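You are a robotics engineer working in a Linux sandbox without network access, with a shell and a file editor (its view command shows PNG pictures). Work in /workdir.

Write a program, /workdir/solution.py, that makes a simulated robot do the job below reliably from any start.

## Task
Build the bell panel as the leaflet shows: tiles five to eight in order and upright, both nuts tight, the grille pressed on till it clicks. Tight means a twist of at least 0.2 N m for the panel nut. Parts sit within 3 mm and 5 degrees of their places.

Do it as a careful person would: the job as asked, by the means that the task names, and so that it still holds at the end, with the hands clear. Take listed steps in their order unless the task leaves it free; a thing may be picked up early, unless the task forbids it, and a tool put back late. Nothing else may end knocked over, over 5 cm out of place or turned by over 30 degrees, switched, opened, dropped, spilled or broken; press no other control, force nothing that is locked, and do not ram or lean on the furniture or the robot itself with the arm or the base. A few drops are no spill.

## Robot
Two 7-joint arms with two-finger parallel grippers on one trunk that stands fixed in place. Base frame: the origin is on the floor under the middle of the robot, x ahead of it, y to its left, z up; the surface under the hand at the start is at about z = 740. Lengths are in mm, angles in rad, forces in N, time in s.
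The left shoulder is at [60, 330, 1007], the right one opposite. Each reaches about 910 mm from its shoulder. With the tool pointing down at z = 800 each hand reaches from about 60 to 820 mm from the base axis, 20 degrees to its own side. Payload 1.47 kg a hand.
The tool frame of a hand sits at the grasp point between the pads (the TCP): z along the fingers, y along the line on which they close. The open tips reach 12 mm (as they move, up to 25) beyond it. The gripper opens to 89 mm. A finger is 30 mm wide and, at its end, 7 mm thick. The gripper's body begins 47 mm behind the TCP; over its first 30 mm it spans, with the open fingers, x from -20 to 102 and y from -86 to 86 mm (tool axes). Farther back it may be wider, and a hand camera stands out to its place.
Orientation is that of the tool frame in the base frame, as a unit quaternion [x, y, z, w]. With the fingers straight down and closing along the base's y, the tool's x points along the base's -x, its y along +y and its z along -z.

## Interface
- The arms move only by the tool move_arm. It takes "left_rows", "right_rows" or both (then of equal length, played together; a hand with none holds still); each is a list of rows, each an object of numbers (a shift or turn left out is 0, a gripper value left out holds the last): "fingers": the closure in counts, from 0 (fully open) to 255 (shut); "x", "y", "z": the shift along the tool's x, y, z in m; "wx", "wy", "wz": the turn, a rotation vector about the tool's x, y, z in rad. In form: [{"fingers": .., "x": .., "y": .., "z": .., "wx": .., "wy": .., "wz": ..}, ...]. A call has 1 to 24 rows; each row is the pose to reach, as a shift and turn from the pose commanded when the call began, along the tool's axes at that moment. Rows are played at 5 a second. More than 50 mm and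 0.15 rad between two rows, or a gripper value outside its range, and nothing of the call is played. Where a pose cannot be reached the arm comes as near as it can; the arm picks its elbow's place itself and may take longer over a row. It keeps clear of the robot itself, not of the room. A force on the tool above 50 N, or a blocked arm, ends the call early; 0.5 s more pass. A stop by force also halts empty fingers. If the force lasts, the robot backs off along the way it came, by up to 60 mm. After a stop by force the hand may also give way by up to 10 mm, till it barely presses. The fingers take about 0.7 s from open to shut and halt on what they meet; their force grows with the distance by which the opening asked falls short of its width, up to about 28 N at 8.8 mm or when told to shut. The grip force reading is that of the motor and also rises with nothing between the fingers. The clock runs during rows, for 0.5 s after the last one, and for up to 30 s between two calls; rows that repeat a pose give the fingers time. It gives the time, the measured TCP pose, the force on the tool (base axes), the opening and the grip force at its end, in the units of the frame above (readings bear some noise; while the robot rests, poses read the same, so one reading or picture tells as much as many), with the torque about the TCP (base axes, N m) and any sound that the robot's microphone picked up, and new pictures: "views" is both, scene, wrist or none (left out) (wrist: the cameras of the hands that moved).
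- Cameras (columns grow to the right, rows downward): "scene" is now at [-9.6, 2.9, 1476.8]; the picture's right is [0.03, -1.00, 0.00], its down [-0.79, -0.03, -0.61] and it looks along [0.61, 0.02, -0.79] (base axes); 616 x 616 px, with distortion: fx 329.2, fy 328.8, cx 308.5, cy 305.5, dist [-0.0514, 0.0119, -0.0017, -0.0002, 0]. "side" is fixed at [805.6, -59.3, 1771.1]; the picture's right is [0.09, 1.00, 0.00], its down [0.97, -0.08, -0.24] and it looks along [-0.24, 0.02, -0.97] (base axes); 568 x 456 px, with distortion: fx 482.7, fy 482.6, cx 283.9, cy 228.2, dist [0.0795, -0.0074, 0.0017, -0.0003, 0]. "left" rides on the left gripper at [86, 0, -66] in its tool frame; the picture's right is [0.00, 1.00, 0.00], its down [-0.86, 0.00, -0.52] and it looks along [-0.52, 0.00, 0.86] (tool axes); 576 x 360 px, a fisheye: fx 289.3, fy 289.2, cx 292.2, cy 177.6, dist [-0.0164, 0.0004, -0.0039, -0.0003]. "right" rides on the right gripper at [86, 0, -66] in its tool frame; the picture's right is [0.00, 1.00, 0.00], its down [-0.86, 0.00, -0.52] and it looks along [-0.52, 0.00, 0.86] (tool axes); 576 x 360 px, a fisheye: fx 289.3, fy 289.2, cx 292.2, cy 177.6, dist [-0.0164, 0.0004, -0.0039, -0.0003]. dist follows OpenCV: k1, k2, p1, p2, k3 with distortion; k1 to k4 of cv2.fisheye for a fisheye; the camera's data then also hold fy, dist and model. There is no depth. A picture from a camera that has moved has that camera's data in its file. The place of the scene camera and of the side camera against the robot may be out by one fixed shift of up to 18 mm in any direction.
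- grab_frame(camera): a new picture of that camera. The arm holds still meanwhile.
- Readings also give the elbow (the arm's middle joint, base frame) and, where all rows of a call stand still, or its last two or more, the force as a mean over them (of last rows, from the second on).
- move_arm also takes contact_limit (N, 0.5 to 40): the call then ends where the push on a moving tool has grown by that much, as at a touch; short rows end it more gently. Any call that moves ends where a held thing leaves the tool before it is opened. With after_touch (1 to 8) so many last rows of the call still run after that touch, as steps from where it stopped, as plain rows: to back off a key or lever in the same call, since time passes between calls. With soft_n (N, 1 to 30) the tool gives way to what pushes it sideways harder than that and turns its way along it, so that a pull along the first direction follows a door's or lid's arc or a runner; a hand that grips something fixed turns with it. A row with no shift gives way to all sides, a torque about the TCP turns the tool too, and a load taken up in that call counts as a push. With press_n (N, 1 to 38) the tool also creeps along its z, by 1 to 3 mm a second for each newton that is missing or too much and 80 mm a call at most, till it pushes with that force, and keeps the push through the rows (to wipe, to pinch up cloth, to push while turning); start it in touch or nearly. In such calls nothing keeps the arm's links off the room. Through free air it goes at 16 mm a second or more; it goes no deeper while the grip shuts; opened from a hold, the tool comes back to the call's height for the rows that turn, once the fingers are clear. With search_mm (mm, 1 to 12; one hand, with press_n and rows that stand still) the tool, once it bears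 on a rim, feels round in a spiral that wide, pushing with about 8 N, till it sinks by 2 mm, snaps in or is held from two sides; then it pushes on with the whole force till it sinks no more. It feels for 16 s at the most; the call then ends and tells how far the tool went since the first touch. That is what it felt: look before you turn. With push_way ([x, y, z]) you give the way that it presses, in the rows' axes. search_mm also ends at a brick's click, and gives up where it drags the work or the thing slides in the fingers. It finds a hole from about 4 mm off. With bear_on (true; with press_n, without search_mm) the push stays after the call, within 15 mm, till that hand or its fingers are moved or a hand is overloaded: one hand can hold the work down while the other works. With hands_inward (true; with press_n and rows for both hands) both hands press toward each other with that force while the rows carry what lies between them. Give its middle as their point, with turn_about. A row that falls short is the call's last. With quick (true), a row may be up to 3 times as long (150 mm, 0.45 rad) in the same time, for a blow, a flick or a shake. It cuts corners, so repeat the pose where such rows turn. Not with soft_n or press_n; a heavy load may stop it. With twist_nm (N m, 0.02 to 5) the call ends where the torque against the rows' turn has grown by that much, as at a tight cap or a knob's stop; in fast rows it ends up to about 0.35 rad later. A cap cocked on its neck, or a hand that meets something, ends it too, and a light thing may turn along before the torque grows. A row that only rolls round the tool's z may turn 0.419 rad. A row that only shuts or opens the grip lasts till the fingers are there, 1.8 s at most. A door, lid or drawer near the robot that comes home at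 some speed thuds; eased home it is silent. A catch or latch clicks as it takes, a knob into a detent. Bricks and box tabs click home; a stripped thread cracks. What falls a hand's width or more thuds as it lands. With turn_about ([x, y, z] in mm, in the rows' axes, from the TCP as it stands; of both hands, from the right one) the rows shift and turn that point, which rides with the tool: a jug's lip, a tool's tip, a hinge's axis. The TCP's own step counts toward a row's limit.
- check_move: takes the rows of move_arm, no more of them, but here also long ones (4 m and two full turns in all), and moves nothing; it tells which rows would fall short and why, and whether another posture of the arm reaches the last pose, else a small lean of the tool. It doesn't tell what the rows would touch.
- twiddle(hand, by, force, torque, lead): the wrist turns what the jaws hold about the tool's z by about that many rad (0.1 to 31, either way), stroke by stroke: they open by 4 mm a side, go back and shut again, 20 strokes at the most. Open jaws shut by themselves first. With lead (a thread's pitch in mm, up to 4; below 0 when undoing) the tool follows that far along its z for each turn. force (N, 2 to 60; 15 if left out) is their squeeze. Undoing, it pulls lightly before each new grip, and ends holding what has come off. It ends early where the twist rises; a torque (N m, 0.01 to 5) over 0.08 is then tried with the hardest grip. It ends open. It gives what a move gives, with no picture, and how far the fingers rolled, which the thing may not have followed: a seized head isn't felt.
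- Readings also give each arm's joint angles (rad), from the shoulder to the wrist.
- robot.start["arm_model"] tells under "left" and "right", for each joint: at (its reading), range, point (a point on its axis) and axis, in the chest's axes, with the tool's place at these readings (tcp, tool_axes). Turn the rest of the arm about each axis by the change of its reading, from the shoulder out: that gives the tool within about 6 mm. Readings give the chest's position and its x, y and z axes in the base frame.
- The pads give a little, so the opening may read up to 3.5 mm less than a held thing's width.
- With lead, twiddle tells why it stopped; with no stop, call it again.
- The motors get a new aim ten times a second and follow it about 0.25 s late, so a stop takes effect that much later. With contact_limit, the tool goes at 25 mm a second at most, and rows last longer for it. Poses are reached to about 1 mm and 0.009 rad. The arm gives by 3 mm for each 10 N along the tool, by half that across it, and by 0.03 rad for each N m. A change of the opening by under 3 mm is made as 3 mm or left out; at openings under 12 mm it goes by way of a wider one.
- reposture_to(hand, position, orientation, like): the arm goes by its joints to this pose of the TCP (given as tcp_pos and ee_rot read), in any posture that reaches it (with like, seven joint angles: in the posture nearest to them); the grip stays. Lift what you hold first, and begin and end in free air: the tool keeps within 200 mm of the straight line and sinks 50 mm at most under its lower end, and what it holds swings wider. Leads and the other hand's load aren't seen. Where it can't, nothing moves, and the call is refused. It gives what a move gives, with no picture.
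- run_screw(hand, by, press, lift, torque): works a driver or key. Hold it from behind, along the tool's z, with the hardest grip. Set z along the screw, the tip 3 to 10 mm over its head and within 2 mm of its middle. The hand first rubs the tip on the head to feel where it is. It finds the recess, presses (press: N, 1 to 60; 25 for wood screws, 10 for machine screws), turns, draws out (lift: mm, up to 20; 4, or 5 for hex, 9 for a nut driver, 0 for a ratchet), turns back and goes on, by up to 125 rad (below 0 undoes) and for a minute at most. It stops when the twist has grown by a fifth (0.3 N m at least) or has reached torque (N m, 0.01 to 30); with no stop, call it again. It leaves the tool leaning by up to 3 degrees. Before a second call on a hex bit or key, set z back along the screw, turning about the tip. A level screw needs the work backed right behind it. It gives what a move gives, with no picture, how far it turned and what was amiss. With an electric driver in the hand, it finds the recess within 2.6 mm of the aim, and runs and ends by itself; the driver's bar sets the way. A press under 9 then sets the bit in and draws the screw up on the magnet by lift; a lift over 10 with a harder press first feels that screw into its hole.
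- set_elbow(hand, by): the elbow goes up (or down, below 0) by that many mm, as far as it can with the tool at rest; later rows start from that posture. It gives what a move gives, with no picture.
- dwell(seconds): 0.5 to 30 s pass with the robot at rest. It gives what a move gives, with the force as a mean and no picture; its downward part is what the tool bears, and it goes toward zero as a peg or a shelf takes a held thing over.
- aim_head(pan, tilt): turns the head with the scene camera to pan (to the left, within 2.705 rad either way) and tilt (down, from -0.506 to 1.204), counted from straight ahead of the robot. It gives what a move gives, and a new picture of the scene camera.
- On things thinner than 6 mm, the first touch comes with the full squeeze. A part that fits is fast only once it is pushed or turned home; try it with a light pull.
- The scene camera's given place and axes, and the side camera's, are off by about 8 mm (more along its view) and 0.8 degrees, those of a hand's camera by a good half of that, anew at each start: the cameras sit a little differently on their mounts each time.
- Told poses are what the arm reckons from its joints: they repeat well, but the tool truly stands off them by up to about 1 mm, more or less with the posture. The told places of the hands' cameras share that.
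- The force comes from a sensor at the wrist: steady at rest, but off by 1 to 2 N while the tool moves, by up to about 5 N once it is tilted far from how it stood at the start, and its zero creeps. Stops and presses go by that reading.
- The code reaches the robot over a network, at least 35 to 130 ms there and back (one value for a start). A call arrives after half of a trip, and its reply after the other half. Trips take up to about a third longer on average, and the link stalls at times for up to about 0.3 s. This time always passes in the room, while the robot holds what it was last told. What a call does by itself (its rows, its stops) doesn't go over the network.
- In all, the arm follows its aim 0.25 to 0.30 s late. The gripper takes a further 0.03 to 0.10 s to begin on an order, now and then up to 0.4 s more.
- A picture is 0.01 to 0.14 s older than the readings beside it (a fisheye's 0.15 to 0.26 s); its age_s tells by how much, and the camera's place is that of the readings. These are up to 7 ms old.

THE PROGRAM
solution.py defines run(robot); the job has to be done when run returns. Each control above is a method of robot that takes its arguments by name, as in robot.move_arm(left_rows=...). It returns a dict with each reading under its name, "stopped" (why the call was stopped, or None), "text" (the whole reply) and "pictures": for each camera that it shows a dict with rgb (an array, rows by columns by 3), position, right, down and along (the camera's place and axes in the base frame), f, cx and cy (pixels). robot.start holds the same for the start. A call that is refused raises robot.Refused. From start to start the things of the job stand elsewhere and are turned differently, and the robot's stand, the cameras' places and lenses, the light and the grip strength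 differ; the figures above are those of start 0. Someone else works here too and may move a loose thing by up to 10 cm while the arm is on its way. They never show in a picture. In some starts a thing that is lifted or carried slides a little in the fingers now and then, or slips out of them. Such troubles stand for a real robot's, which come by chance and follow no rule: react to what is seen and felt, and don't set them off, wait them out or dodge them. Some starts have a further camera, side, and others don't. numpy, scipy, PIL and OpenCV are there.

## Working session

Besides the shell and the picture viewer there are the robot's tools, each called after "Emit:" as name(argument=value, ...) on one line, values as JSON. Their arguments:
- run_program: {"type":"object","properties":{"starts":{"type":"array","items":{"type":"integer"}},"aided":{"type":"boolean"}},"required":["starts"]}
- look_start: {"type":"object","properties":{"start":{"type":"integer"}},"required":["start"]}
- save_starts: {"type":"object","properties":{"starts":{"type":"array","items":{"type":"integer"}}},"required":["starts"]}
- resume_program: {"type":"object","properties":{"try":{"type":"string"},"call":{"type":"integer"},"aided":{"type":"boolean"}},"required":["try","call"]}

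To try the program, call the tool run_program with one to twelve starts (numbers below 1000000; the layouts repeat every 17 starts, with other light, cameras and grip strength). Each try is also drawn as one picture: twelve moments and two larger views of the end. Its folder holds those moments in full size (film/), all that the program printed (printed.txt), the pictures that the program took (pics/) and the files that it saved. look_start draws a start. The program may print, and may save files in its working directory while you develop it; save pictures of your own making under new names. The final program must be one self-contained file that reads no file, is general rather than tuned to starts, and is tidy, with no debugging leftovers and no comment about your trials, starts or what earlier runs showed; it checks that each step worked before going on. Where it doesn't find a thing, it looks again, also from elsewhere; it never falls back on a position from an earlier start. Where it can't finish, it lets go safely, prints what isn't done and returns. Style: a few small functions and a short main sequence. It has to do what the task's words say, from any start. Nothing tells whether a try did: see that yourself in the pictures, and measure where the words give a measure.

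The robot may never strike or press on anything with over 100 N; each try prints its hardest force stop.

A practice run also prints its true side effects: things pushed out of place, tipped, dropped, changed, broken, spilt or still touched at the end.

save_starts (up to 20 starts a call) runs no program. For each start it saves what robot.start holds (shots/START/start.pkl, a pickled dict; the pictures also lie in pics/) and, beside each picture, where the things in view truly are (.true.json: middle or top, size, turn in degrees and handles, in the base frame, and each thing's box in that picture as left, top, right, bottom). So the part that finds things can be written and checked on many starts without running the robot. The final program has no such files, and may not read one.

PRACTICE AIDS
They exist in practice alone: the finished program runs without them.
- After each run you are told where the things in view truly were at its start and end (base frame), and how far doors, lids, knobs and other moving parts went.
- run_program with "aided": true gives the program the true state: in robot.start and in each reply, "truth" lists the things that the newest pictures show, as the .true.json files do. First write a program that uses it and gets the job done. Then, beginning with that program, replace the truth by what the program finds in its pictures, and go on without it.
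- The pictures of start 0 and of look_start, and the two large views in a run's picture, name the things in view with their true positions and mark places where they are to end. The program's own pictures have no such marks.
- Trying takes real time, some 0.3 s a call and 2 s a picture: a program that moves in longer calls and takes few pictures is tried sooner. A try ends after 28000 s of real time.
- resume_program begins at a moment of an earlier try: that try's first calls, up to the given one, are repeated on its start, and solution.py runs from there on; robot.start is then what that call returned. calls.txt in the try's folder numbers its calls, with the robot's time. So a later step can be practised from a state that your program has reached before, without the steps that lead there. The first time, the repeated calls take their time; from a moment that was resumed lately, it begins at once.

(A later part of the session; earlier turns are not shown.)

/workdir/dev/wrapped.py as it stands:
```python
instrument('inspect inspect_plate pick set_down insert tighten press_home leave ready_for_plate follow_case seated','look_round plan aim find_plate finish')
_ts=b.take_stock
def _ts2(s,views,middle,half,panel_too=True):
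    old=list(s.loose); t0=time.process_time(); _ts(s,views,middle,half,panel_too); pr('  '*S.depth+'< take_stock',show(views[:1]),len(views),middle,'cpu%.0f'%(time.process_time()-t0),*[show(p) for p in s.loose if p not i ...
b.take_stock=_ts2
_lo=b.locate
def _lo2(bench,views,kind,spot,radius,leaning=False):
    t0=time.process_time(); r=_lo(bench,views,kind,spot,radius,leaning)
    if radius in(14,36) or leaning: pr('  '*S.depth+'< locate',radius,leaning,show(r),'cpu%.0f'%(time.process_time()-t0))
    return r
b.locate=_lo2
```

```bash
cd /workdir && sed -n 760,1140p dev/bell.py
```

```text
        plate = [(SHAPES["plate"], self.case @ PLATE_STEP.seat)] if PLATE_STEP in self.fitted else []
        return [(SHAPES["board"], self.board), (SHAPES["case"], self.case)] + plate

    def levels(self, spot):
        """The heights on which a thing near this spot may rest."""
        def outside(frame, a, b):
            return (np.abs(apply(inv(frame), spot)[:2]) - (a, b)).max()

        edge, on_case = outside(self.board, 160, 350), outside(self.case, 137, 50) < 15
        closed = PLATE_STEP in self.fitted
        near = {TABLE: edge > -30, BOARD: edge < 30, CASE + 4 * closed: on_case, CASE + 11: on_case,
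                BATTENS + 4: not closed and (outside(self.plate, 137, 50) < 15 or outside(self.case, 110, 40) < 0)}
        return [level for level, possible in near.items() if possible]

    def buried(self, kind, frame):
        """The share of a part that would lie well inside the board, or the case but for its empty pockets."""
        points = apply(frame, SHAPES[kind].skin[::3, :3])
        floors = [("board", self.board, 2, BOARD), ("case", self.case, 2, CASE)]
        floors += [(step.kind, self.case @ step.seat, -3, CASE - 12) for step in POCKETS if step not in self.fitted]
        floor = np.full(len(points), TABLE)
        for thing, where, margin, level in floors:
            floor[SHAPES[thing].inside(where, points * (1, 1, 0) + (where[2, 3] - 6) * Z) > margin] = level
        return np.mean(points[:, 2] < floor - 4.5)

    def taken(self, place, margin):
        """Whether a known part stands at this place."""
        things = [(part.kind, part.place) for part in self.loose]
        things += [(step.kind, self.seat(step)) for step in self.fitted if step is not PLATE_STEP]
        return any(norm((there - place)[:2]) < SHAPES[kind].corners.max() + margin
                   and place[2] < there[2] + SHAPES[kind].corners[:, 2].max() + 1 for kind, there in things)

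    def new(self, fit, margin):
        """Whether a fit is neither a known part nor one that has been ruled out."""
        return not self.taken(fit.place, margin) and all(norm(p.place - fit.place) > 6 for p in self.ruled_out)

    def known(self, kind, near):
        """The loose part of this kind that lies nearest to a spot, if any is known."""
        return min((p for p in self.loose if p.kind == kind), key=lambda p: norm(p.place - near), default=None)

    def heights(self, without=None):
        """A map of heights with a cell for each mm, from 0 on in x and from -800 on in y."""
        things = [("board", self.board), ("case", self.case)] + [(s.kind, self.case @ s.seat) for s in self.fitted]
        things += [(part.kind, part.pose) for part in self.loose if part is not without]
        if PLATE_STEP not in self.fitted and (without is None or without.kind != "plate"):
            things += [("plate", self.plate)]
        blocks = [apply(frame, piece) for kind, frame in things for piece in SHAPES[kind].pieces]
        blocks += [apply(self.case, ring(21, 4, at=(x, 0))) for x in STUD_X]
        blocks += [apply(self.board @ PLATE_ON_BOARD, ring(-4, 80, 50))]
        heights = np.full((1600, 1100), TABLE, np.float32)
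        heights[:, :int(self.board[0, 3] + TABLE_FRONT - 15)] -= 60
        for block in sorted(blocks, key=lambda b: b[:, 2].max()):
            outline = cv2.convexHull(np.int32(block[:, :2] + (0.5, 800.5)))
            cv2.fillConvexPoly(heights, outline, float(block[:, 2].max()))
        return cv2.dilate(heights, np.ones((3, 3)))

    def overreach(self, points, radii=0):
        """How far balls reach into the side walls, and into the room left for the leaflet."""
        x, y, z = apply(inv(self.board), points).T
        walls = np.maximum(y + radii - LEFT_WALL, np.minimum(LETTER_BOXES - y + radii, x + radii + 285))
        return walls.max(), (x + radii - LEAFLET - 0.45 * np.maximum(z + 12, 50)).max()


def headroom(heights, points):
    """How far each point lies above the map of heights."""
    rows, columns = (points[..., 1] + 800.5).astype(int), (points[..., 0] + 0.5).astype(int)
    return points[..., 2] - heights[rows.clip(0, 1599), columns.clip(0, 1099)]


# ---------------------------------------------------------------- moving about; one arm works while the other waits

def rest_pose(arm):
    place = np.array([310, arm.bench.board[1, 3] + 390 * arm.sign, 1020])
    return pointing_down(place, bearing(place - arm.shoulder) + 45 * arm.sign)


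def clear_of_other(arm, joints):
    """Whether an arm at these joint angles keeps clear of the other one as it waits."""
    (middles, radii), (others, sizes) = arm.balls(joints), arm.other.balls(arm.other.resting, whole=True)
    return (norm(middles[:, None] - others, axis=2) - radii[:, None] - sizes).min() > 10


def trouble(arm, joints, points, heights, margin):
    """Infinite where the arm, with its hand at these points, would touch something; else a cost of coming near."""
    if joints is None or headroom(heights, points).min() < margin or not clear_of_other(arm, joints):
        return np.inf
    middles, radii = arm.balls(joints)
    walls, leaflet = np.maximum(arm.bench.overreach(middles[:-1], radii[:-1]), arm.bench.overreach(points))
    if walls > 0 or leaflet > 45 or (middles[:-2, 2] - radii[:-2]).min() < ABOVE_ALL - 10:
        return np.inf
    return max(0, leaflet) / 10 + max(0, abs(joints[6]) - 2.4) + max(0, 1.1 - joints[3])


def pose_cost(arm, tool, opening, heights):
    """The cost of coming straight down to a pose with this opening; infinite where that can't be done."""
    points = apply(tool, hand_points(round(opening)))
    if headroom(heights, points).min() < 1:
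        return np.inf
    joints, above = arm.posture(tool), arm.posture(raised(hovering(tool, opening), 15))
    if joints is None or above is None or np.abs(above - joints).max() > 0.6:
        return np.inf
    if not all(clear_of_other(arm, q) for q in np.linspace(arm.resting, above, 7)[3:]):
        return np.inf
    tight = headroom(heights, apply(tool, hand_points(round(opening) + 10))).min() < 1
    failures = sum(norm((tool - f)[:3, 3]) < 25 and norm(rotvec(inv(f) @ tool)) < 0.3 for f in arm.failures)
    return trouble(arm, joints, points, heights, 1) + tight + 12 * failures


def travel(arm, goal):
    """Goes through free air to a pose, higher up where the direct way isn't clear; tells whether it got there."""
    heights, points = arm.bench.heights(), np.vstack([hand_points(round(arm.opening)), arm.load])
    for height in (0, 870, 920, 980):
        start, end = (raised(f, max(0, height - f[2, 3])) for f in (arm.aim, goal))
        first, last = arm.posture(start) if height > arm.aim[2, 3] else arm.joints, arm.posture(end)
        if first is None or last is None:
            continue
        path = np.linspace(first, last, 16)[2:]
        if all(trouble(arm, q, apply(arm.chain(q)[0], points), heights, 6) < np.inf for q in path):
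            if (height <= arm.aim[2, 3] or arm.move(start)) and arm.swing(end, last):
                return height <= goal[2, 3] or arm.move(goal)
            if arm.stopped:
                return False
    return False


def rest(arm):
    """Takes an arm to where it waits. If it stands too near something to swing, it first steps into the open."""
    goal, middle = rest_pose(arm), pose((380, arm.bench.board[1, 3] + 200 * arm.sign, 0))
    for _ in range(3):
        if norm((goal - arm.tool)[:3, 3]) < 10 or travel(arm, goal):
            return
        arm.move(raised(hovering(arm.aim, arm.opening), 20))
        arm.move(pose(np.clip((middle - arm.tool)[:3, 3], -40, 40) * (1, 1, 0)) @ arm.aim)
    arm.swing(goal, arm.resting)


# ---------------------------------------------------------------- looking for things

FEW_STATIONS = [(-10, 320), (0, 120)]
MANY_STATIONS = [(-150, 350), (110, 370), (130, 200), (-140, 200), (-130, 60), (130, 60)]


def look_round(bench, spot, height, arm=None):
    """Four pictures of a spot, from all sides, with the hand at this height above it or as near as it gets."""
    arm = arm or bench.nearest_arms(spot)[0]
    rest(arm.other)
    arm.grip(OPEN)
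    x, y = bench.board[:2, 3]
    way = np.array([min(max(spot[0], 270), x + 150), np.clip(spot[1], y - 440, y + 430)]) - arm.shoulder[:2]
    place = arm.shoulder[:2] + unit(way) * np.clip(norm(way), 250, 680 - 0.2 * max(0, height - 830))
    rolls = (135, 45, -45, -135)[::1 if arm.joints[6] * arm.sign > 0 else -1]
    return [arm.look() for roll in rolls if travel(arm, pointing_down((*place, height), bearing(-way) + roll))]


def overview(arm, stations, height):
    """Pictures of the arm's side of the bench, taken from over these places on the board."""
    spots = [apply(arm.bench.board, np.array([x, y * arm.sign, 0])) for x, y in stations]
    return [view for spot in spots for view in look_round(arm.bench, spot, height, arm)]


def best_views(views, spot):
    """The four nearest of the views that show a spot."""
    showing = [view for view in views if view.open[view.index(view.project(spot + np.outer((0, 18), Z)))].all()]
    return sorted(showing, key=lambda view: norm(view.pose[:3, 3] - spot))[:4]


def find_bench(bench):
    """Finds the board and the case, at first in the pictures of the start."""
    views = [View(arm.robot.start["pictures"][arm.side], arm.camera, arm.tool, arm.opening) for arm in bench.arms]
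    anywhere = [pose((x, y, BOARD)) @ turned(Z, way)
                for x, y, way in grid(range(400, 701, 100), range(-200, 301, 100), range(-12, 13, 4))]
    for way in (None, 45, -45, 90):
        for arm in bench.arms if way else []:
            goal = pointing_down((380, 220 * arm.sign, 1120), way * arm.sign)
            views += [arm.look()] if arm.swing(goal, arm.posture(goal)) else []
        for view in views[-2:]:
            pixels = view.rgb[view.open > 0]
            view.camera.white = np.float32(np.median(pixels[pixels[:, 1] >= np.percentile(pixels[:, 1], 65)], axis=0))
        board = refine(views, SHAPES["board"], scan(views, SHAPES["board"], anywhere, 52)[0], FLAT, reach=8)
        guesses = [board @ CASE_ON_BOARD @ turned(Z, turn) for turn in range(-6, 7, 2)]
        case = refine(views, SHAPES["case"], scan(views, SHAPES["case"], guesses, 35)[0], FLAT)
        if max(Fit([view], "case", refine([view], SHAPES["case"], case, LEVEL)).edges for view in views) > 0.5:
            bench.board, bench.case, bench.plate = board, case, board @ PLATE_ON_BOARD
            for arm in bench.arms:
                arm.resting = arm.posture(rest_pose(arm))
            return
    raise Stuck("the case was not found")


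def survey(bench):
    """Looks over the whole bench, calibrating each wrist camera on the case and the board on the way."""
    seen, on_board = [], inv(bench.case) @ bench.board
    for arm in bench.arms:
        rest(arm)
        views = overview(arm, FEW_STATIONS, 950)
        close = look_round(bench, bench.case[:3, 3], 860, arm)
        if len(views) < 4 or len(close) < 3:
            raise Stuck("the bench cannot be looked over")
        bench.case = arm.case = calibrate(arm.camera, views, close, bench.case)
        bench.board, seen = bench.case @ on_board, seen + views + close
        for _ in range(3):
            bench.board = refine(seen, SHAPES["board"], bench.board, FLAT, bench.covers()[1:], reach=8)
        bare = apply(bench.board, grid(range(-140, 141, 10), np.r_[-330:-160:10, 170:340:10], [0]))
        colours = [v.rgb[v.index(v.project(bare))][v.open[v.index(v.project(bare))] > 0] for v in views]
        arm.camera.white = np.float32(np.median(np.vstack(colours), axis=0) / (0.6, 0.5, 0.43))
    bench.plate = bench.board @ PLATE_ON_BOARD
    find_plate(bench, seen)
    take_stock(bench, seen, bench.board[:3, 3], (230, 470), panel_too=False)


def find_plate(bench, views):
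    """Finds the face plate where it lay, or else round about there."""
    shape, spot = SHAPES["plate"], bench.plate[:3, 3]
    views = best_views(views, spot) or views
    if not views:
        return Fit([], "plate", bench.plate)
    frame = scan(views, shape, [bench.plate @ turned(Z, way) for way in (-4, 0, 4)], 15)[0]
    fit = Fit(views, "plate", refine(views, shape, frame, FLAT if tilt(frame) < 0.1 else FREE))
    if fit.edges < 0.6:
        fit = max(fit, locate(bench, views, "plate", spot, 130), key=lambda fit: fit.edges)
    if fit.edges > 0.45:
        bench.plate = fit.pose
    return fit


def ground_to_search(bench, views, middle, half, on_panel):
    """A grid of points round a spot, and for each view which of them it shows where a part could lie."""
    xs, ys = (np.arange(m - h, m + h, 2.0) for m, h in zip(middle, half))
    level = CASE + 10 if on_panel else BOARD + 8
    points, masks = grid(xs, ys, [level]).reshape(len(xs), len(ys), 3), []
    panel = [] if on_panel else [(bench.case, CASE), (bench.case, BOARD + 6), (bench.plate, bench.plate[2, 3])]
    for eye in (view.pose[:3, 3] for view in views):
        front, back, *over = (apply(inv(frame), eye + (points - eye) * (z - eye[2]) / (level - eye[2]))[..., :2]
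                              for frame, z in [(bench.board, TABLE), (bench.board, level)] + panel)
        free = [front[..., 0] > TABLE_FRONT, back[..., 0] < LEAFLET + 10 + 70 * on_panel]
        masks.append(np.all(free + [(np.abs(p) > (140, 53)).any(2) for p in over], axis=0).astype(np.float32))
    return points, masks


def take_stock(bench, views, middle, half, panel_too=True):
    """Notes the loose parts that the views show round a spot, in place of those known there before."""
    bench.loose = [p for p in bench.loose if p.quality > LIKELY and (np.abs(p.place - middle)[:2] > half).any()]
    found = [striking_spots(views, *ground_to_search(bench, views, middle, half, on_panel))
             for on_panel in range(1 + panel_too)]
    doubtful = []
    for kind in PARTS:
        free = [[spot for spot in spots[kind] if not bench.taken(spot, 0)] for spots in found]
        for spot in [spot for spots in free for spot in spots[:bench.missing(kind) + 10]]:
            if bench.missing(kind) and not bench.taken(spot, 0):
                fit = locate(bench, best_views(views, spot), kind, spot, max(22, SHAPES[kind].corners.max()))
                (bench.loose if fit.quality > SURE and bench.new(fit, 4) else doubtful).append(fit)
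    for fit in sorted(doubtful, key=lambda f: -f.quality):
        if fit.quality > POSSIBLE and bench.missing(fit.kind) and bench.new(fit, 4):
            bench.loose.append(fit)


def turn_up(bench, kind, views, middle, half):
    """Gives one by one what the views show round a spot that may be a part of this kind."""
    for _ in range(4) if views else ():
        take_stock(bench, views, middle, half)
        if not bench.known(kind, middle):
            return
        yield bench.known(kind, middle)


def candidates(bench, kind, near):
    """Gives one by one what may be a part of this kind: what is known, what lies near that, then all the rest."""
    if known := bench.known(kind, near):
        near = known.place
        yield known
        yield from turn_up(bench, kind, look_round(bench, near, 900), near, (130, 130))
    for stations, height in ((FEW_STATIONS, 950), (MANY_STATIONS, 900), (MANY_STATIONS, 860)):
        for arm in bench.nearest_arms(near):
            middle = apply(bench.board, 230 * arm.sign * Y)
            yield from turn_up(bench, kind, overview(arm, stations, height), middle, (250, 280))


def inspect_plate(bench):
    """Finds the face plate and measures it from close by."""
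    for height in (870, 980, 870, 920, 870):
        spot = bench.plate[:3, 3]
        plate = find_plate(bench, look_round(bench, spot, height))
        if plate.edges > 0.5 and height < 900 and norm(plate.place - spot) < 70:
            return plate
    raise Stuck("the plate was not found")


def inspect(bench, step):
    """Finds a loose part for this step and measures it from close by."""
    bench.ruled_out, found = list(bench.hopeless), []
    for seen in candidates(bench, step.kind, bench.seat(step)):
        bench.forget(seen)
        views = look_round(bench, seen.place, max(832, seen.place[2] + 68))
        for radius, leaning, enough in ((14, False, SURE), (36, False, LIKELY), (24, True, LIKELY)):
            part = locate(bench, views, step.kind, seen.place, radius, leaning)
            if part.quality > POSSIBLE and bench.new(part, 0):
                part.pose = lamp_pose(bench, views, part) if step.kind == "lamp" else part.pose
                found.append(part)
                if part.quality > (SURE if bench.misses else enough):
                    break
        if any(part.quality > LIKELY for part in found):
            break
        bench.ruled_out += [seen] if seen.quality else []
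    if not found:
        raise Stuck(f"no {step.name} was found within reach")
    part = max(found, key=lambda fit: fit.quality)
    bench.loose.append(part)
    return part


def follow_case(bench):
    """Looks whether the case still stands where it did, and follows it if it doesn't."""
    arm = bench.nearest_arms(bench.case[:3, 3])[0]
    kind, was = ("plate", arm.case @ PLATE_STEP.seat) if PLATE_STEP in bench.fitted else ("case", arm.case)
    if views := look_round(bench, was[:3, 3], 890):
        frame = scan(views, SHAPES[kind], [was @ turned(Z, way) for way in range(-21, 22, 3)], 110)[0]
        fit = Fit(views, kind, refine(views, SHAPES[kind], frame, FLAT, reach=8))
        if fit.edges > max(0.5, Fit(views, kind, was).edges + 0.1):
            for holder in (bench, *bench.arms):
                holder.case = fit.pose @ inv(was) @ holder.case


def seated(bench, views, step):
    """Whether the views, or failing them a look from all sides, show the step's part in its seat."""
    covers = bench.covers() + [(SHAPES[s.kind], bench.case @ s.seat) for s in bench.fitted if s is not step]
    for again in (False, True):
        views = look_round(bench, bench.seat(step), 850) if again else views
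        frame = refine(views, SHAPES[step.kind], bench.case @ step.seat, IN_SEAT, covers) if views else np.eye(4)
        if Fit(views, step.kind, frame, covers).edges > 0.35 and norm(frame[:3, 3] - bench.seat(step)) < 3:
            if step.kind not in TILES or np.argmax([digit_evidence(views, step.kind, f) for f in flips(frame)]) == 0:
                return True
    return False


# ---------------------------------------------------------------- ways to hold a part

GRIP_DEPTH = {"button": 10, "nut": 8.5, "grille": 7.5, "plate": 9.5}
ROOM_TO_PICK, ROOM_TO_LEAVE, LEAST_ROOM = 13, 7, 6


def top_holds(kind):
    """Tool poses, in the part's frame, that hold it squarely by its top; each with the width held."""
    shape = SHAPES[kind]
    grip = np.array([0, -6 if kind == "plate" else 0, shape.corners[:, 2].max() - GRIP_DEPTH.get(kind, 7)])
    for way in range(0, 360, 15 if shape.round else 90):
        hold = turned(Z, way) @ turned(Y, 180)
        width = round(2 * shape.depth(grip[None] + Z, hold[None, :3, 1])[0])
        yield pose(grip + tip_reach(width) * Z) @ hold, width


def closing_lines(part):
    """The level directions in which fingers can close on a part."""
    lines, axis = [line for line in part.pose[:3, :3].T if abs(line[2]) < 0.5], part.pose[:3, 2]
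    if SHAPES[part.kind].round and 5 < tilt(part.pose) < 175:
        lines = [unit(np.cross(Z, axis))] + [line for line in lines if abs(line @ axis) > 0.9]
    elif SHAPES[part.kind].round:
        lines = [(part.pose @ turned(Z, way))[:3, 0] for way in range(0, 180, 30)]
    return lines + [-line for line in lines]


def as_it_lies(part):
    return resting(part.kind, pose(turn=part.pose[:3, :3]))


def endings(part, line):
    """The attitudes in which a part that is held across this line can be left, each with a cost."""
    shape, across = SHAPES[part.kind], line @ part.pose[:3, :3]
    if abs(across[2]) > 0.5:
        return [(as_it_lies(part), 25)]
    lean = np.degrees(np.arctan2(np.cross(Z, part.pose[:3, 2]) @ line, part.pose[2, 2]))
    foot = shape.depth(np.array([[0, 0, shape.corners[:, 2].min() + 0.1]]), np.cross(Z, across)[None])[0]
    safe = 0.5 * np.degrees(np.arctan2(foot, -shape.corners[:, 2].min()))
    ends = [(0, 0)]
    if abs(lean) > 45:
        ends += [(left, left / 12) for left in (6, 12, 18) if left < safe] + [(90, 20)]
    if abs(lean) > 135:
        ends += [(102, 21), (180, 24)]
    return [(resting(part.kind, turned(across, np.sign(lean) * end)), cost) for end, cost in ends]


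def flank_of(shape, across):
    """Points of a shape's middle plane over which fingers closing this way can meet it, and half its width there."""
```

```bash
cd /workdir && sed -n 1140,1520p dev/bell.py
```

```text
    """Points of a shape's middle plane over which fingers closing this way can meet it, and half its width there."""
    plane = np.array([X, Y] if abs(across[2]) > 0.5 else [np.cross(Z, across), Z])
    flank = grid(np.arange(-28, 29), np.arange(-13, 13) + 0.5) @ plane
    half = np.minimum(*(shape.depth(flank, np.tile(way, (len(flank), 1))) for way in (across, -across)))
    return flank[half > 0.6 * half.max()], half[half > 0.6 * half.max()]


def side_holds(part, heights, room):
    """Holds at any pitch that let a part be picked up and then set down standing, or failing that lying.

    Gives for each its cost, the tool's pose in the part's frame, the width held and the attitude to end in."""
    shape, inward = SHAPES[part.kind], inv(part.pose)[:3, :3]
    shifts = grid(np.arange(-12, 13, 2.0), [0], np.arange(-8, 13, 1.0))
    for line in closing_lines(part):
        (flank, half), ends = flank_of(shape, inward @ line), endings(part, line)
        by_ends, plumb = abs((inward @ line)[2]) > 0.5, unit(line * line[2] - Z)
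        for pitch in range(-35, 66, 10 if by_ends else 5) if len(half) else ():
            turn = inward @ np.array([np.cross(line, plumb), line, plumb]).T @ turned(Y, pitch)[:3, :3]
            spots = flank @ turn - shifts[:, None]
            inside = np.minimum(15 - np.abs(spots[..., 0]), -spots[..., 2])
            widths = np.where(inside > -1.5, half, 0).max(1)
            touch = (inside > 0.5) & (half > widths[:, None] - 0.02)
            firm = np.sqrt(touch.sum(1)) * (1 if shape.round and not by_ends else 0.3) - 0.03 * norm(shifts, axis=1)
            for width in np.unique(np.round(2 * widths[firm > 1.7])):
                places = (shifts - tip_reach(width) * Z) @ turn.T
                hand = hand_points(round(width + room)) @ turn.T + places[:, None]
                free = (headroom(heights, apply(part.pose, hand)).min(1) > 1.5) & (np.round(2 * widths) == width)
                for attitude, cost in ends:
                    score = np.minimum(firm, 3.2) * (free & ((hand @ attitude[2, :3]).min(1) + attitude[2, 3] > 1.5))
                    if score.max() > 1.7:
                        best = (score + 0.01 * firm).argmax()
                        slant = (pitch / 60) ** 2 + ((180 - tilt(attitude @ pose(turn=turn))) / 60) ** 2
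                        yield cost + slant - score[best], pose(places[best], turn), width, attitude


def rough_holds(part):
    """Holds from straight above, in any direction, that only serve to get a part out of a tight spot."""
    corners = apply(part.pose, SHAPES[part.kind].corners)
    for way, aside, depth in grid(range(0, 360, 15), (0, -13, 13), (9, 5)):
        tool = pointing_down((*part.place[:2], corners[:, 2].max() - depth + tip_reach(20)), way) @ pose(aside * X)
        width = round(2 * np.abs(apply(inv(tool), corners)[:, 1]).max())
        yield width / 5 + abs(aside) / 13 - depth / 4, inv(part.pose) @ tool, width, as_it_lies(part)


# ---------------------------------------------------------------- planning a grasp

class Carry:
    """One grasp: an arm takes a step's part, and carries it to a seat or else leaves it in an attitude."""

    def __init__(self, arm, part, step, hold, width, room, seat=None, attitude=None, rough=False):
        self.arm, self.part, self.step, self.hold, self.width, self.room = arm, part, step, hold, width, room
        self.seat, self.rough = seat, rough
        self.attitude = resting(part.kind, np.eye(4)) if attitude is None else attitude

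    def held(self):
        return len(self.arm.load) > 0 and abs(self.arm.opening - self.width + 0.5) < 2.5

    def above(self, tool):
        return hovering(tool, self.width, self.arm.load)


def plan_fitting(bench, part, step, room):
    """The best way to carry a part straight to its seat; None if there is none."""
    if tilt(part.pose) > (3 if part.kind == "nut" else 40):
        return None
    heights, plans, seating = bench.heights(without=part), [(1e6, None)], {}
    for arm, (hold, width) in itertools.product(bench.arms, top_holds(part.kind)):
        tool = part.pose @ hold
        taking = pose_cost(arm, tool, width + room, heights) if abs(tool[2, 1]) < 0.35 else np.inf
        for seat in step.seats() if taking < np.inf else ():
            key, seat = (arm, round(heading(seat @ hold)) % 360, width), arm.case @ seat
            if key not in seating:
                seating[key] = pose_cost(arm, seat @ hold, width + ROOM_TO_LEAVE, heights)
            swing = norm(rotvec(seat @ inv(part.pose)))
            reach = norm((seat[:3, 3] - arm.shoulder)[:2]) + norm((part.place - arm.shoulder)[:2])
            cost = taking + seating[key] + 5 * abs(tool[2, 1]) + width / 10 + swing / 10 + reach / 500
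            plans.append((cost, Carry(arm, part, step, hold, width, room, seat)))
    return min(plans, key=lambda plan: plan[0])[1]


def free_spots(bench, part, step, heights):
    """Bare spots on the board that the arm nearest the part's seat reaches well, the handiest first."""
    seat = bench.seat(step)
    spots = apply(bench.board, grid(range(-120, 121, 30), range(-310, 311, 31), [0]))
    room = cv2.distanceTransform((heights < BOARD + 2).astype(np.uint8), cv2.DIST_L2, 5)
    room = room[spots[:, 1].astype(int) + 800, spots[:, 0].astype(int)] - SHAPES[part.kind].corners.max()
    reach = norm((spots - bench.nearest_arms(seat)[0].shoulder)[:, :2], axis=1)
    order = np.argsort(norm(spots - part.place, axis=1) + norm(spots - seat, axis=1) - 6 * np.minimum(room, 55))
    return [spots[i] for i in order if room[i] > 22 and 280 < reach[i] < 660]


def set_downs(carry, heights):
    """Poses on free spots in which a held part can be left, and righted further if it lies; the handiest first."""
    bench, part, attitude = carry.arm.bench, carry.part, carry.attitude
    if part.kind == "plate":
        yield bench.board @ PLATE_ON_BOARD
        return
    lying, righting = tilt(attitude) > 45, []
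    if lying:
        holds = side_holds(Fit([], part.kind, pose((500, 0, BOARD)) @ attitude), 0 * heights + BOARD, ROOM_TO_PICK)
        righting = sorted((h for h in holds if tilt(h[3]) < tilt(attitude) - 44), key=lambda h: h[0])[:10]
    for spot in free_spots(bench, part, carry.step, heights)[:24]:
        frames = [pose(spot) @ turned(Z, way) @ attitude for way in range(0, 360, 30)]
        costs = [pose_cost(carry.arm, frame @ carry.hold, carry.width + ROOM_TO_PICK, heights)
                 + 0.2 * norm(rotvec(frame @ inv(part.pose))) for frame in frames]
        for frame in (frames[i] for i in np.argsort(costs) if costs[i] < 3.5):
            if not lying or any(pose_cost(arm, frame @ hold, width + ROOM_TO_PICK, heights) < 2
                                for arm in bench.arms for _, hold, width, _ in righting):
                yield frame


def plan_shifting(bench, part, step, room, rough=False):
    """The best way to stand a part up on a free spot, or to bring it nearer to that; None if there is none."""
    heights, plans = bench.heights(without=part), []
    holds = rough_holds(part) if rough else side_holds(part, heights, room)
    for (cost, hold, width, attitude), arm in itertools.product(holds, bench.arms):
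        cost += norm(part.place - arm.shoulder) / 300 + pose_cost(arm, part.pose @ hold, width + room, heights)
        plans += [(cost, Carry(arm, part, step, hold, width, room, None, attitude, rough))] if cost < np.inf else []
    carries = (carry for _, carry in sorted(plans, key=lambda plan: plan[0]))
    return next((carry for carry in carries for _ in set_downs(carry, heights)), None)


def plan(bench, part, step):
    """The next grasp for a part, less and less exacting as grasps miss; None if there is none."""
    if step is PLATE_STEP:
        return plan_fitting(bench, part, step, ROOM_TO_PICK) or plan_fitting(bench, part, step, LEAST_ROOM)
    for room in (ROOM_TO_PICK, LEAST_ROOM) if bench.misses < 4 else ():
        carry = plan_fitting(bench, part, step, room) if bench.misses < 2 else None
        if carry := carry or plan_shifting(bench, part, step, room):
            return carry
    return plan_shifting(bench, part, step, LEAST_ROOM, rough=True)


# ---------------------------------------------------------------- handling

def let_go(arm, opening):
    arm.grip(opening)
    arm.load = NOTHING
    arm.move(hovering(arm.aim, arm.opening))


def pick(carry):
    """Takes the part and lifts it; tells whether it is then in the hand."""
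    arm, tool, opening = carry.arm, carry.part.pose @ carry.hold, carry.width + carry.room
    rest(arm.other)
    arm.grip(opening)
    if travel(arm, hovering(tool, arm.opening)) and arm.feel(tool) < 2:
        if carry.seat is not None:
            carry.hold = carry.hold @ pose(apply(inv(tool), arm.tool[:3, 3]) * (1, 0, 1))
        arm.load = apply(inv(carry.hold), SHAPES[carry.part.kind].corners)
        arm.grip(0)
        carry.width = max(arm.opening, 8) if carry.rough else carry.width
        if carry.held() and arm.feel(raised(arm.aim, 14), limit=6) > -3:
            arm.move(carry.above(arm.aim), pace=20)
            if carry.held():
                arm.bench.forget(carry.part)
                return True
    let_go(arm, max(opening, arm.opening + ROOM_TO_LEAVE * bool(len(arm.load))))
    arm.failures.append(tool)
    return False


def leave(carry, room=None):
    """Notes the part as lying under the hand, opens the fingers by so much if at all, and takes the hand away."""
    arm, frame = carry.arm, carry.arm.tool @ inv(carry.hold)
    frame[2, 3], arm.bench.last_top = min(frame[2, 3], CASE + 12), frame[:3, 2]
    if carry.step is PLATE_STEP:
        arm.bench.plate = frame
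    else:
        arm.bench.loose.append(Fit([], carry.part.kind, frame))
    let_go(arm, carry.width + room if room else arm.opening)


def set_down(carry):
    """Leaves the held part on a free spot of the board, or failing that where it was taken."""
    arm = carry.arm
    for frame in itertools.chain(set_downs(carry, arm.bench.heights(without=carry.part)), [carry.part.pose]):
        tool = frame @ carry.hold
        there = travel(arm, carry.above(tool))
        if not carry.held():
            return leave(carry)
        if there and arm.feel(raised(tool, -2), limit=3) < (16 if carry.rough else 9):
            return leave(carry, ROOM_TO_PICK)
        arm.move(carry.above(arm.aim))
    raise Stuck(f"there is no room to set the {carry.step.name} down")


def aim(carry):
    """Corrects the hold by a picture that shows both the held part and what takes it; gives the tool's goal."""
    arm, kind, seat, view = carry.arm, carry.part.kind, carry.seat, carry.arm.look()
    frame, give = arm.tool @ inv(carry.hold), IN_GRIP[:5] + (0.05 if kind == "plate" else IN_GRIP[5],)
    seen = refine([view], SHAPES[kind], frame, give, axes=arm.tool[:3, :3], reach=8)
    if Fit([view], kind, seen).edges > max(0.5, Fit([view], kind, frame).edges + 0.1):
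        frame, carry.hold = seen, inv(seen) @ arm.tool
    if kind not in ("plate", "nut"):
        taker, base = ("plate", arm.case @ PLATE_STEP.seat) if kind == "grille" else ("case", arm.case)
        covers = [(SHAPES[s.kind], arm.case @ s.seat) for s in arm.bench.fitted if s is not PLATE_STEP]
        covers.append((SHAPES[kind], frame))
        seen = refine([view], SHAPES[taker], base, LEVEL, covers)
        if Fit([view], taker, seen, covers).edges > 0.5:
            seat = raised(seen, (base - seen)[2, 3]) @ inv(base) @ seat
    return seat @ carry.hold


def insert(carry):
    """Lowers the held part into its seat, feeling for the hole if need be; tells whether it is in."""
    arm, step = carry.arm, carry.step
    for _ in range(3):
        if not travel(arm, carry.above(carry.seat @ carry.hold)) or not carry.held():
            return False
        tool = aim(carry)
        arm.move(raised(tool, step.entry + 5), pace=10, contact_limit=4)
        left = arm.feel(raised(tool, -3), limit=6) - 3
        if left > step.slack and carry.held():
            arm.play([{"z": 0.0}] * 4, press_n=8, search_mm=4)
            left = arm.tool[2, 3] - tool[2, 3]
        if left < step.slack:
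            return carry.held()
        arm.move(carry.above(arm.tool), pace=15)
    return False


def tighten(arm, seat):
    """Runs a nut down its stud, setting the fingers to it anew every two strokes; tells whether it is tight."""
    stops = 0
    for _ in range(16):
        if abs(arm.opening - 37) > 3:
            arm.grip(37)
        arm.feel(pointing_down(seat + (2 + tip_reach(26)) * Z, heading(arm.aim) + 180), limit=8)
        arm.note(arm.robot.twiddle(hand=arm.side, by=5.2, force=15, torque=0.3, lead=1.0))
        stops = stops + 1 if "torque" in arm.stopped else 0
        if stops == 2:
            return True
    return False


def press_home(arm, seat):
    """Presses the grille with the finger tips till it clicks; tells whether it did."""
    arm.grip(18)
    arm.feel(pointing_down(seat + (3 + tip_reach(18)) * Z, heading(arm.aim) + 180))
    for force in (18, 28, 38):
        if not arm.clicked:
            arm.play([{"z": 0.0}] * 8, press_n=force)
    return arm.clicked


def finish(arm, step):
    """Makes fast the part under the hand, which is in its seat; tells whether it then sits as it should."""
    make_fast = {"nut": tighten, "grille": press_home}.get(step.kind)
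    fast = not make_fast or make_fast(arm, (arm.case @ step.seat)[:3, 3])
    arm.move(raised(hovering(arm.aim, arm.opening), 10))
    arm.grip(OPEN)
    return fast and seated(arm.bench, [arm.look()], step)


def fit(carry):
    """Puts the held part in its place and makes it fast; tells whether that worked."""
    carry.arm.clicked = False
    if insert(carry):
        leave(carry, ROOM_TO_LEAVE)
        if finish(carry.arm, carry.step):
            return True
    elif carry.held():
        set_down(carry)
    else:
        leave(carry)
    follow_case(carry.arm.bench)
    return False


# ---------------------------------------------------------------- the job

def attempt(bench, step):
    """Brings a step as far on as one grasp can; tells whether the step is done."""
    part = inspect_plate(bench) if step is PLATE_STEP else inspect(bench, step)
    if step.met_by(inv(bench.case) @ part.pose):
        return finish(bench.nearest_arms(part.place)[0], step)
    carry = plan(bench, part, step)
    if not carry and step is PLATE_STEP:
        raise Stuck("no hand can get hold of the plate")
    if not carry or step is not PLATE_STEP and bench.misses > (5 if part.quality > SURE else 2):
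        bench.forget(part)
        bench.misses, bench.hopeless = 0, bench.hopeless + [part]
        return False
    bench.misses = 0 if pick(carry) else bench.misses + 1
    if not bench.misses and carry.seat is None:
        set_down(carry)
    return not bench.misses and carry.seat is not None and fit(carry)


def ready_for_plate(bench):
    """Looks over the pockets before the plate covers them; what is out of its seat counts as loose again."""
    if norm((bench.plate - bench.case)[:2, 3]) > 120:
        views = look_round(bench, bench.case[:3, 3], 870)
        for step in [step for step in POCKETS if not seated(bench, views, step)]:
            bench.fitted.remove(step)
            bench.loose.append(Fit([], step.kind, bench.case @ step.seat))
    return bench.steps_left()[0] is PLATE_STEP


def do_step(bench, step):
    """Does one step of the leaflet, looking again and trying again where something goes wrong."""
    bench.misses, bench.hopeless = 0, []
    for arm in bench.arms:
        arm.failures = []
    for _ in range(16):
        if step is PLATE_STEP and not ready_for_plate(bench):
            return
        if attempt(bench, step):
            bench.forget(bench.known(step.kind, bench.seat(step)))
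            bench.fitted.append(step)
            return
    raise Stuck(f"the {step.name} would not go into its place")


def clear_hands(bench):
    """Lets down whatever is still held and takes both hands away."""
    for arm in bench.arms:
        if len(arm.load):
            arm.feel(raised(arm.aim, -100), limit=3)
            let_go(arm, arm.opening + ROOM_TO_LEAVE)
    for arm in bench.arms if bench.board is not None else ():
        rest(arm)


def run(robot):
    bench = Bench(robot)
    try:
        find_bench(bench)
        survey(bench)
        for _ in range(2 * len(STEPS)):
            if bench.steps_left():
                do_step(bench, bench.steps_left()[0])
    except Exception as reason:
        print("Stopped:", reason)
    clear_hands(bench)
    left = [step.name for step in bench.steps_left()]
    print("Not fitted: " + ", ".join(left) if left else "The bell panel is built.")
```

```bash
cd /workdir && cat dev/par.sh && cat dev/e_hard.py && cat dev/e_close.py && nproc && ls runs | tail -20 && awk 'length>120' dev/bell.py | wc -l
```

```text
# usage: par.sh script runs...
s=$1; shift; A=(); B=(); i=0; for r in "$@"; do if ((i++%2)); then B+=($r); else A+=($r); fi; done
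python3 $s ${A[@]} > /tmp/a.txt 2>&1 & python3 $s ${B[@]} > /tmp/b.txt 2>&1; wait; cat /tmp/a.txt /tmp/b.txt
import sys; sys.path.insert(0,'/workdir/dev')
from off import *
C=[('027_start1016','01','lamp',48),('027_start1016','03','6',68),('027_start1016','03','6',72),('027_start1016','03','6',200),('027_start1016','03','6',204),('027_start1016','03','6',220),('027_start1009','07','button',104),('027_start1014','11','nut',148),('027_start1007','12','nut',166),('027_start1007','12','nut',170),('027_start1007','12','nut',199)]
if __name__=='__main__':
  for i in map(int,sys.argv[1:]):
    run,st,k,n=C[i]; w=worker(run,st); V=views(w,range(n,n+4)); spot=V[0].tool[:3,3]*(1,1,0)+785*Z
    t=min([t for t in truth(V) if t['kind']==k],key=lambda t:norm(spot-t['centre']))
    for r,l in ((14,False),(24,True)):
        t0=time.time(); f=locate(w,V,k,spot,r,l); print(i,l,show(f,[t]),'m%.0f %.0fs'%(f.merit,time.time()-t0),flush=True)
    draw(V,[(k,f.pose)],'/tmp/h%d.png'%i,half=45,zoom=2)
import sys,re; sys.path.insert(0,'/workdir/dev')
from off import *
import collections
R=collections.defaultdict(list)
for run in sys.argv[1:]:
    run=run.replace('runs/',''); state=None
    for l in open(f'runs/{run}/log.txt'):
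        m=re.match(r'=== step (\d+) (\S+)',l)
        if m: state,k='%02d'%int(m[1]),m[2]; w=None; continue
        m=re.match(r'\s*< look_round \((?:, )?\[([^\]]*)\], (8[3-6][.\d]*)\) \((v.*)\)',l)
        if not m or not state or k=='plate': continue
        w=w or worker(run,state); ns=[int(x) for x in re.findall(r'v(\d+)',m[3])]; spot=np.array(m[1].split(),float); V=views(w,ns)
        T=[u for u in V[-1].truth if 'centre' in u and KIND[u['name']]==k and norm((np.array(u['centre'])-spot)[:2])<14]
        if not T or not any('centre' in u and norm(np.subtract(u['centre'],T[0]['centre']))<2 for u in V[0].truth): continue
        t=dict(T[0],kind=k); c=np.array(t['centre']); f=locate(w,V,k,spot,14)
        e=f.place-c; R[k,t['tilt']>0].append((f.edges,f.paint,f.quality,norm(e[:2]),abs(e[2]),abs(tilt(f.pose)-t['tilt']),w.buried(k,f.pose)))
        if norm(e[:2])>1.8 or abs(e[2])>1.8 or abs(tilt(f.pose)-t['tilt'])>5 or f.quality<0.52: print(run,ns,show(f,[t]),flush=True)
np.set_printoptions(precision=2)
for k in sorted(R): a=np.array(R[k]); print(k,len(a),'min',a[:,:3].min(0),'med q %.2f'%np.median(a[:,2]),'max',a[:,3:].max(0))
2
019_start64
019_start65
019_start66
019_start72
020_start68
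020_start70
020_start73
020_start76
020_start79
020_start84
026_start10
026_start1068
026_start15
026_start76
027_start1007
027_start1009
027_start1011
027_start1014
027_start1016
027_start1019
0
```

```bash
cd /workdir && cat dev/harness.py && cat dev/lampgeo.py | head -60 && cat dev/sum.py
```

```text
"""Development wrapper: logs calls, estimates against truth, and saves state and views."""
import os,sys,pickle,time,shutil,traceback,importlib.util,resource
os.environ['OMP_NUM_THREADS']=os.environ['OPENBLAS_NUM_THREADS']='1'
import numpy as np, cv2
cv2.setNumThreads(1)
shutil.copy('/workdir/dev/bell.py','bell_used.py')
spec=importlib.util.spec_from_file_location('bell','bell_used.py'); b=importlib.util.module_from_spec(spec); sys.modules['bell']=b; spec.loader.exec_module(b)
np.set_printoptions(precision=1,suppress=True,linewidth=200)
LOG=open('log.txt','w')
def pr(*a): print(*a,file=LOG,flush=True)
KIND={'door speaker':'speaker','panel lamp':'lamp','flat five tile':'5','flat six tile':'6','flat seven tile':'7','flat eight tile':'8','bell button':'button','panel nut':'nut','speaker grille':'grille','bell face plate':'plate','bell panel case':'case','brown work board':'board'}
class S: n=0; clock=0; truth={}; views=0; press=None; depth=0
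def take_truth(r):
    T=r.get('truth')
    if T:
        T=T['things'] if isinstance(T,dict) else T
        S.truth=[t for t in T if t['name'] in KIND]
def vs_truth(kind,frame):
    c=[t for t in S.truth if KIND[t['name']]==kind and 'centre' in t]
    if not c: return ''
    t=min(c,key=lambda t:np.linalg.norm(frame[:3,3]-t['centre']))
    return 'err %s true T%d y%d'%(frame[:3,3]-t['centre'],t['tilt'],t['yaw'])
def fp(f): return '%s T%.0f y%.0f'%(f[:3,3],b.tilt(f),b.heading(f))
def show(v):
    if isinstance(v,np.ndarray): return fp(v) if v.shape==(4,4) else str(v) if v.size<8 else 'arr'
    if isinstance(v,b.Fit): return '<%s %s e%.2f p%.2f %s>'%(v.kind,fp(v.pose),v.edges,v.paint,vs_truth(v.kind,v.pose))
    if isinstance(v,b.Arm): return v.side
    if isinstance(v,b.Bench): return ''
    if isinstance(v,b.Carry): return '{%s %s %s room%d w%d pitch%d%s}'%(v.arm.side,v.part.kind,'seat' if v.seat is not None else 'toT%d'%b.tilt(v.attitude),v.room,v.width,180-b.tilt(v.part.pose@v.hold),' ROUGH' if v.rough else '')
    if isinstance(v,b.Step): return 'step-'+v.kind
    if isinstance(v,b.View): return 'v%d'%v.number
    if isinstance(v,(list,tuple)): return '('+', '.join(map(show,v[:6]))+(' ..%d'%len(v) if len(v)>6 else '')+')'
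    if isinstance(v,float): return '%.2f'%v
    return str(v)[:40]
class Robot:
    def __init__(s,r): s.r=r; s.start=r.start; s.Refused=r.Refused; take_truth(r.start)
    def __getattr__(s,name):
        def call(**k):
            S.n+=1
            try: r=getattr(s.r,name)(**k)
            except s.r.Refused as e: pr('  '*S.depth+'#%d %s REFUSED %s'%(S.n,name,str(e)[:200])); raise
            S.clock=r.get('clock',S.clock); take_truth(r)
            side=k.get('hand') or ('left' if 'left_rows' in k else 'right')
            odd={x:v for x,v in r.items() if not x.startswith(('left','right','chest','head')) and x not in('text','pictures','truth','clock','stopped') and v}
            key=str({x:v for x,v in odd.items() if 'hardest' in x})
            if key==S.press: odd={x:v for x,v in odd.items() if 'hardest' not in x}
            S.press=key
            opts={x:v for x,v in k.items() if x in('contact_limit','press_n','search_mm','by','torque','twist_nm','soft_n')}
            if side+'_tcp_pos' in r:
                pr('  '*S.depth+'.%d t%.0f %s %s %s o%.1f F%s j7 %.1f j3 %.1f'%(S.n,S.clock,name[:4],side[0],np.array(r[side+'_tcp_pos']),r[side+'_opening'],np.array(r[side+'_contact_force']),r[side+'_joint angles'][6],r[side+'_joint angles'][2]),opts or '',('STOP '+r['stopped'][:150]) if r.get('stopped') else '',('ODD %s'%odd) if odd else '')
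            return r
        return call
def wrap(cls,name,quiet=False):
    f=getattr(cls,name,None)
    if f is None: return
    def g(*a,**k):
        args=a[1:] if isinstance(cls,type) else a
        if not quiet: pr('  '*S.depth+'> %s %s'%(name,show(args)))
        S.depth+=1; t0=time.process_time()
        try: r=f(*a,**k)
        finally: S.depth-=1
        dt=time.process_time()-t0
        pr('  '*S.depth+'< %s %s %s%s'%(name,show(args) if quiet else '',show(r),' cpu%.0f'%dt if dt>2 else ''))
        return r
    setattr(cls,name,g)
os.makedirs('views',exist_ok=True)
init=b.View.__init__
def view_init(s,picture,camera,tool,opening):
    init(s,picture,camera,tool,opening); s.number=S.views; S.views+=1
    p=dict(picture); p['rgb']=cv2.imencode('.png',picture['rgb'])[1]
    pickle.dump(dict(pic=p,tool=tool,opening=opening,truth=S.truth,call=S.n,side=[a.side for a in S.bench.arms if a.camera is camera][0]),open('views/%03d.pkl'%s.number,'wb'))
b.View.__init__=view_init
def save_state(name):
    w=S.bench
    pickle.dump(dict(call=S.n,bench=dict(board=w.board,case=w.case,plate=w.plate,loose=[(p.kind,p.pose) for p in w.loose],fitted=[b.STEPS.index(s) for s in w.fitted]),cams={a.side:(a.camera.mount,a.camera.white) for a in w.arms},cases={a.side:a.case for a in w.arms},start={k:v for k,v in S.start.items() if k in('arm_model','chest position')}),open('state_%s.pkl'%name,'wb'))
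def load_state(w,d):
    B=d['bench']; w.board,w.case,w.plate=B['board'],B['case'],B['plate']; w.loose=[b.Fit([],k,p) for k,p in B['loose']]; w.fitted=[b.STEPS[i] for i in B['fitted']]
    for a in w.arms: a.camera.mount,a.camera.white=d['cams'][a.side]; a.case=d['cases'][a.side]
    for a in w.arms: a.resting=a.posture(b.rest_pose(a))
winit=b.Bench.__init__
def bench_init(s,robot): winit(s,robot); S.bench=s
b.Bench.__init__=bench_init
do=b.do_step
def do2(s,step):
    save_state('%02d'%b.STEPS.index(step)); pr('=== step %d %s at call %d, clock %.0f, real %.0f, cpu %.0f, rss %d'%(b.STEPS.index(step),step.kind,S.n,S.clock,time.time()-S.t0,time.process_time(),resource.getrusage(0).ru_maxrss/1e3))
    try: return do(s,step)
    except Exception: pr(traceback.format_exc()); raise
b.do_step=do2
know=b.survey
def know2(s):
    try: know(s)
    except Exception: pr(traceback.format_exc()); raise
    pr('case',fp(s.case),vs_truth('case',s.case),'board',fp(s.board),'plate',fp(s.plate))
    for a in s.arms: pr(a.side,a.camera.mount[:3,3],b.rotvec(a.camera.mount)*1000,a.camera.white)
    for p in s.loose: pr('  ',show(p))
b.survey=know2
def instrument(loud,quiet):
    for n in loud.split(): wrap(b,n)
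    for n in quiet.split(): wrap(b,n,True)
exec(open('/workdir/dev/wrapped.py').read())
def inject(drops,seed):
    """Opens the fingers over the panel, once for each listed step."""
    rng=np.random.default_rng(seed); insert=b.insert; drops=list(drops)
    def insert2(carry):
        i=b.STEPS.index(carry.step); arm=carry.arm
        if i in drops:
            drops.remove(i); off=np.r_[rng.uniform(-1,1,2)*(22,30),rng.uniform(0,15)]
            if b.travel(arm,b.pose(off)@carry.above(carry.seat@carry.hold)) and carry.held():
                pr('INJECTED drop',off); arm.grip(carry.width+12); arm.grip(0); arm.load=b.NOTHING; return False
        return insert(carry)
    b.insert=insert2
def run(robot,state=None,last=None,nuts=False,drops=None):
    number=int(os.getcwd().split('start')[-1].split('_')[0])
    if isinstance(state,dict): state,last=state[number]; state='/workdir/runs/%s/state_%s.pkl'%tuple(state.split(':'))
    if drops and number in drops: inject(drops[number],number)
    S.t0=time.time()
    if state:
        d=pickle.load(open(state,'rb')); S.n=d['call']; robot.start.update({k:v for k,v in d['start'].items() if k not in robot.start})
        b.find_bench=lambda s:load_state(s,d); b.survey=lambda s:None
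    if last is not None:
        left=b.Bench.steps_left; b.Bench.steps_left=lambda s:[x for x in left(s) if b.STEPS.index(x)<=last]
    S.start=robot.start
    try: b.run(Robot(robot))
    except Exception: pr(traceback.format_exc()); print('CRASH',traceback.format_exc()[-300:])
    pr('=== end at call %d, clock %.0f, real %.0f, cpu %.0f, fitted %d'%(S.n,S.clock,time.time()-S.t0,time.process_time(),len(S.bench.fitted)))
    if nuts and len(S.bench.fitted)==14: check_nuts(S.bench)
def check_nuts(w):
    for step in b.STEPS[11:13]:
        arm=w.nearest_arms(w.seat(step))[0]; b.rest(arm.other); seat=arm.case@step.seat
        def yaw():
            arm.look(); return [t['yaw'] for t in S.truth if t['name']=='panel nut' and np.linalg.norm(t['centre']-seat[:3,3])<10]
        bearing=np.degrees(np.arctan2(*(seat[:3,3]-arm.shoulder)[1::-1]))+180
        arm.grip(37); tool=b.pointing_down(seat[:3,3]+(1.6+b.tip_reach(26))*b.Z,bearing)
        b.travel(arm,b.raised(tool,30)); arm.feel(tool); arm.grip(0); y0=yaw(); out=[]
        for k in range(10):
            r=arm.play([{'wz':-0.004*(1+k//3)}]*3); out.append('%.2f'%r[arm.side+'_ft_torque'][2])
        pr('NUTCHECK',y0,yaw(),*out)
        b.let_go(arm,37)
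import sys; sys.path.insert(0,'/workdir/dev')
from off import *
np.set_printoptions(precision=2)
D=[]
for name,ns,f,T in pickle.load(open('/tmp/lamps.pkl','rb')):
    w=worker(name,'01')
    if name=='027_start1019' and ns[0]>40: f=f@turned(X,180)
    D.append((name,ns[0],views(w,ns),f,w.covers(),T))
class Creased(Shape):
    def seen_edges(self, eye):
        point, stride, n, m = self.edges.transpose(1, 0, 2)
        way = unit(eye - point)
        a, b = (way * n).sum(1), (way * m).sum(1)
        keep = (a * b < 0) | (np.maximum(a, b) > 0.1)
        return point[keep], stride[keep]
def rings(p):
    a,c,h0,i0,z1,z2,i2=p
    return [ring(-11.5,a-i0,c-i0),ring(-11.5+h0,a,c),ring(z1,a,c),ring(z2,a-i2,c-i2)]
def faces(p):
    r=np.array(rings(p)); n=np.roll(r,-1,1)
    return np.concatenate([r[:1,::-1],np.stack([r[:-1],n[:-1],n[1:],r[1:]],2).reshape(-1,4,3),r[-1:]])
def layers(view,F,frame,box,blur):
    x0,y0,W,H=box; K=8; ids=np.zeros((H*K,W*K),np.uint8)
    P=apply(frame,F); px=(view.project(P)-(x0,y0)+0.5)*K-0.5
    front=(np.cross(P[:,1]-P[:,0],P[:,2]-P[:,1])*(view.pose[:3,3]-P[:,0])).sum(1)>0
    for i in np.flatnonzero(front): cv2.fillConvexPoly(ids,np.int32(np.round(px[i]*16)),int(i+1),shift=4)
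    return np.stack([cv2.GaussianBlur(cv2.resize((ids==i).astype(np.float32),(W,H),interpolation=cv2.INTER_AREA),(0,0),blur) for i in [0,*np.flatnonzero(front)+1]],-1)
if __name__=='__main__':
    ims=[]
    for name,n,V,f,cov,T in D:
        if T!=90: continue
        up=np.sign(f[2,1]); face=apply(f,grid(np.arange(-20,20,.1),[6*up],np.arange(-16,16,.1))).reshape(400,320,3)
        im=np.mean([v.sample(v.picture['rgb'],v.project(face)) for v in V],0); ims.append(im)
    m=np.mean(ims,0); g=norm(np.diff(np.log(np.array(ims)+20)[:,80:320].mean(1),axis=1),axis=2).mean(0)
    print([(round(z,1),round(v*1000)) for z,v in zip(np.arange(-15.95,16,.1),g) if 7.5<abs(z)<14.5][::3])
    cv2.imwrite('/tmp/n.png',np.vstack([np.hstack([m]+ims[:3]),np.hstack(ims[3:7]),np.hstack(ims[-4:])])[:,:,::-1])
import sys,re,itertools
for run in sys.argv[1:]:
    L=open(run+'/log.txt').read().split('\n'); out=[]; cur=None
    for l in L:
        t=l.strip()
        if t.startswith('=== step'): cur=[t.split()[3]]; out.append(cur)
        elif t.startswith('=== end'): out.append([t[4:]]); cur=None
        elif t.startswith('NUTCHECK'): out.append([t])
        elif 'Traceback' in t: out.append(['CRASH'])
        elif cur is not None:
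            if t.startswith('> follow_case'): cur.append('FOLLOW')
            elif t.startswith('< plan') and t.split(' cpu')[0].endswith('None'): cur.append('NOPLAN')
            elif t.startswith('< plan') and 'ROUGH' in t: cur.append('ROUGH')
            elif t.startswith('< plan') and 'room6' in t: cur.append('narrow')
            elif t.startswith('INJECTED'): cur.append('inj')
            elif t.startswith('< locate 24 True'): cur.append('lean')
            elif t.startswith('< ready_for_plate') and 'False' in t: cur.append('RECHECK')
            elif t.startswith('< take_stock'): cur.append('stock')
            elif t.startswith('< pick') and 'False' in t: cur.append('MISS')
            elif t.startswith('> set_down'): cur.append('shift')
            elif 'left the tool' in t and 'press_n' not in t: cur.append('SLIP')
            elif t.startswith('< insert') and 'False' in t: cur.append('NOINSERT')
            elif 'search_mm' in t: cur.append('spiral')
            elif t.startswith('< seated') and 'False' in t: cur.append('unseen')
            elif t.startswith('< tighten') and 'False' in t: cur.append('NOTTIGHT')
            elif t.startswith('< press_home') and 'False' in t: cur.append('NOSNAP')
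            elif 'hardest' in t: cur.append('PRESS'+t[t.index('so far'):][7:16])
            elif 'REFUSED' in t: cur.append('ref')
            elif 'STOP' in t and 'left the tool' not in t and 'contact_limit' not in t and 'twid' not in t and 'press_n' not in t: cur.append('STOP')
            if 'heard' in t and 'snap' not in t: cur.append(t[t.index('heard')+8:][:12])
    print(run[5:],' '.join(c[0]+('[%s]'%','.join(k+('*%d'%n if (n:=len(list(g)))>1 else '') for k,g in itertools.groupby(c[1:])) if c[1:] else '') for c in out))
```

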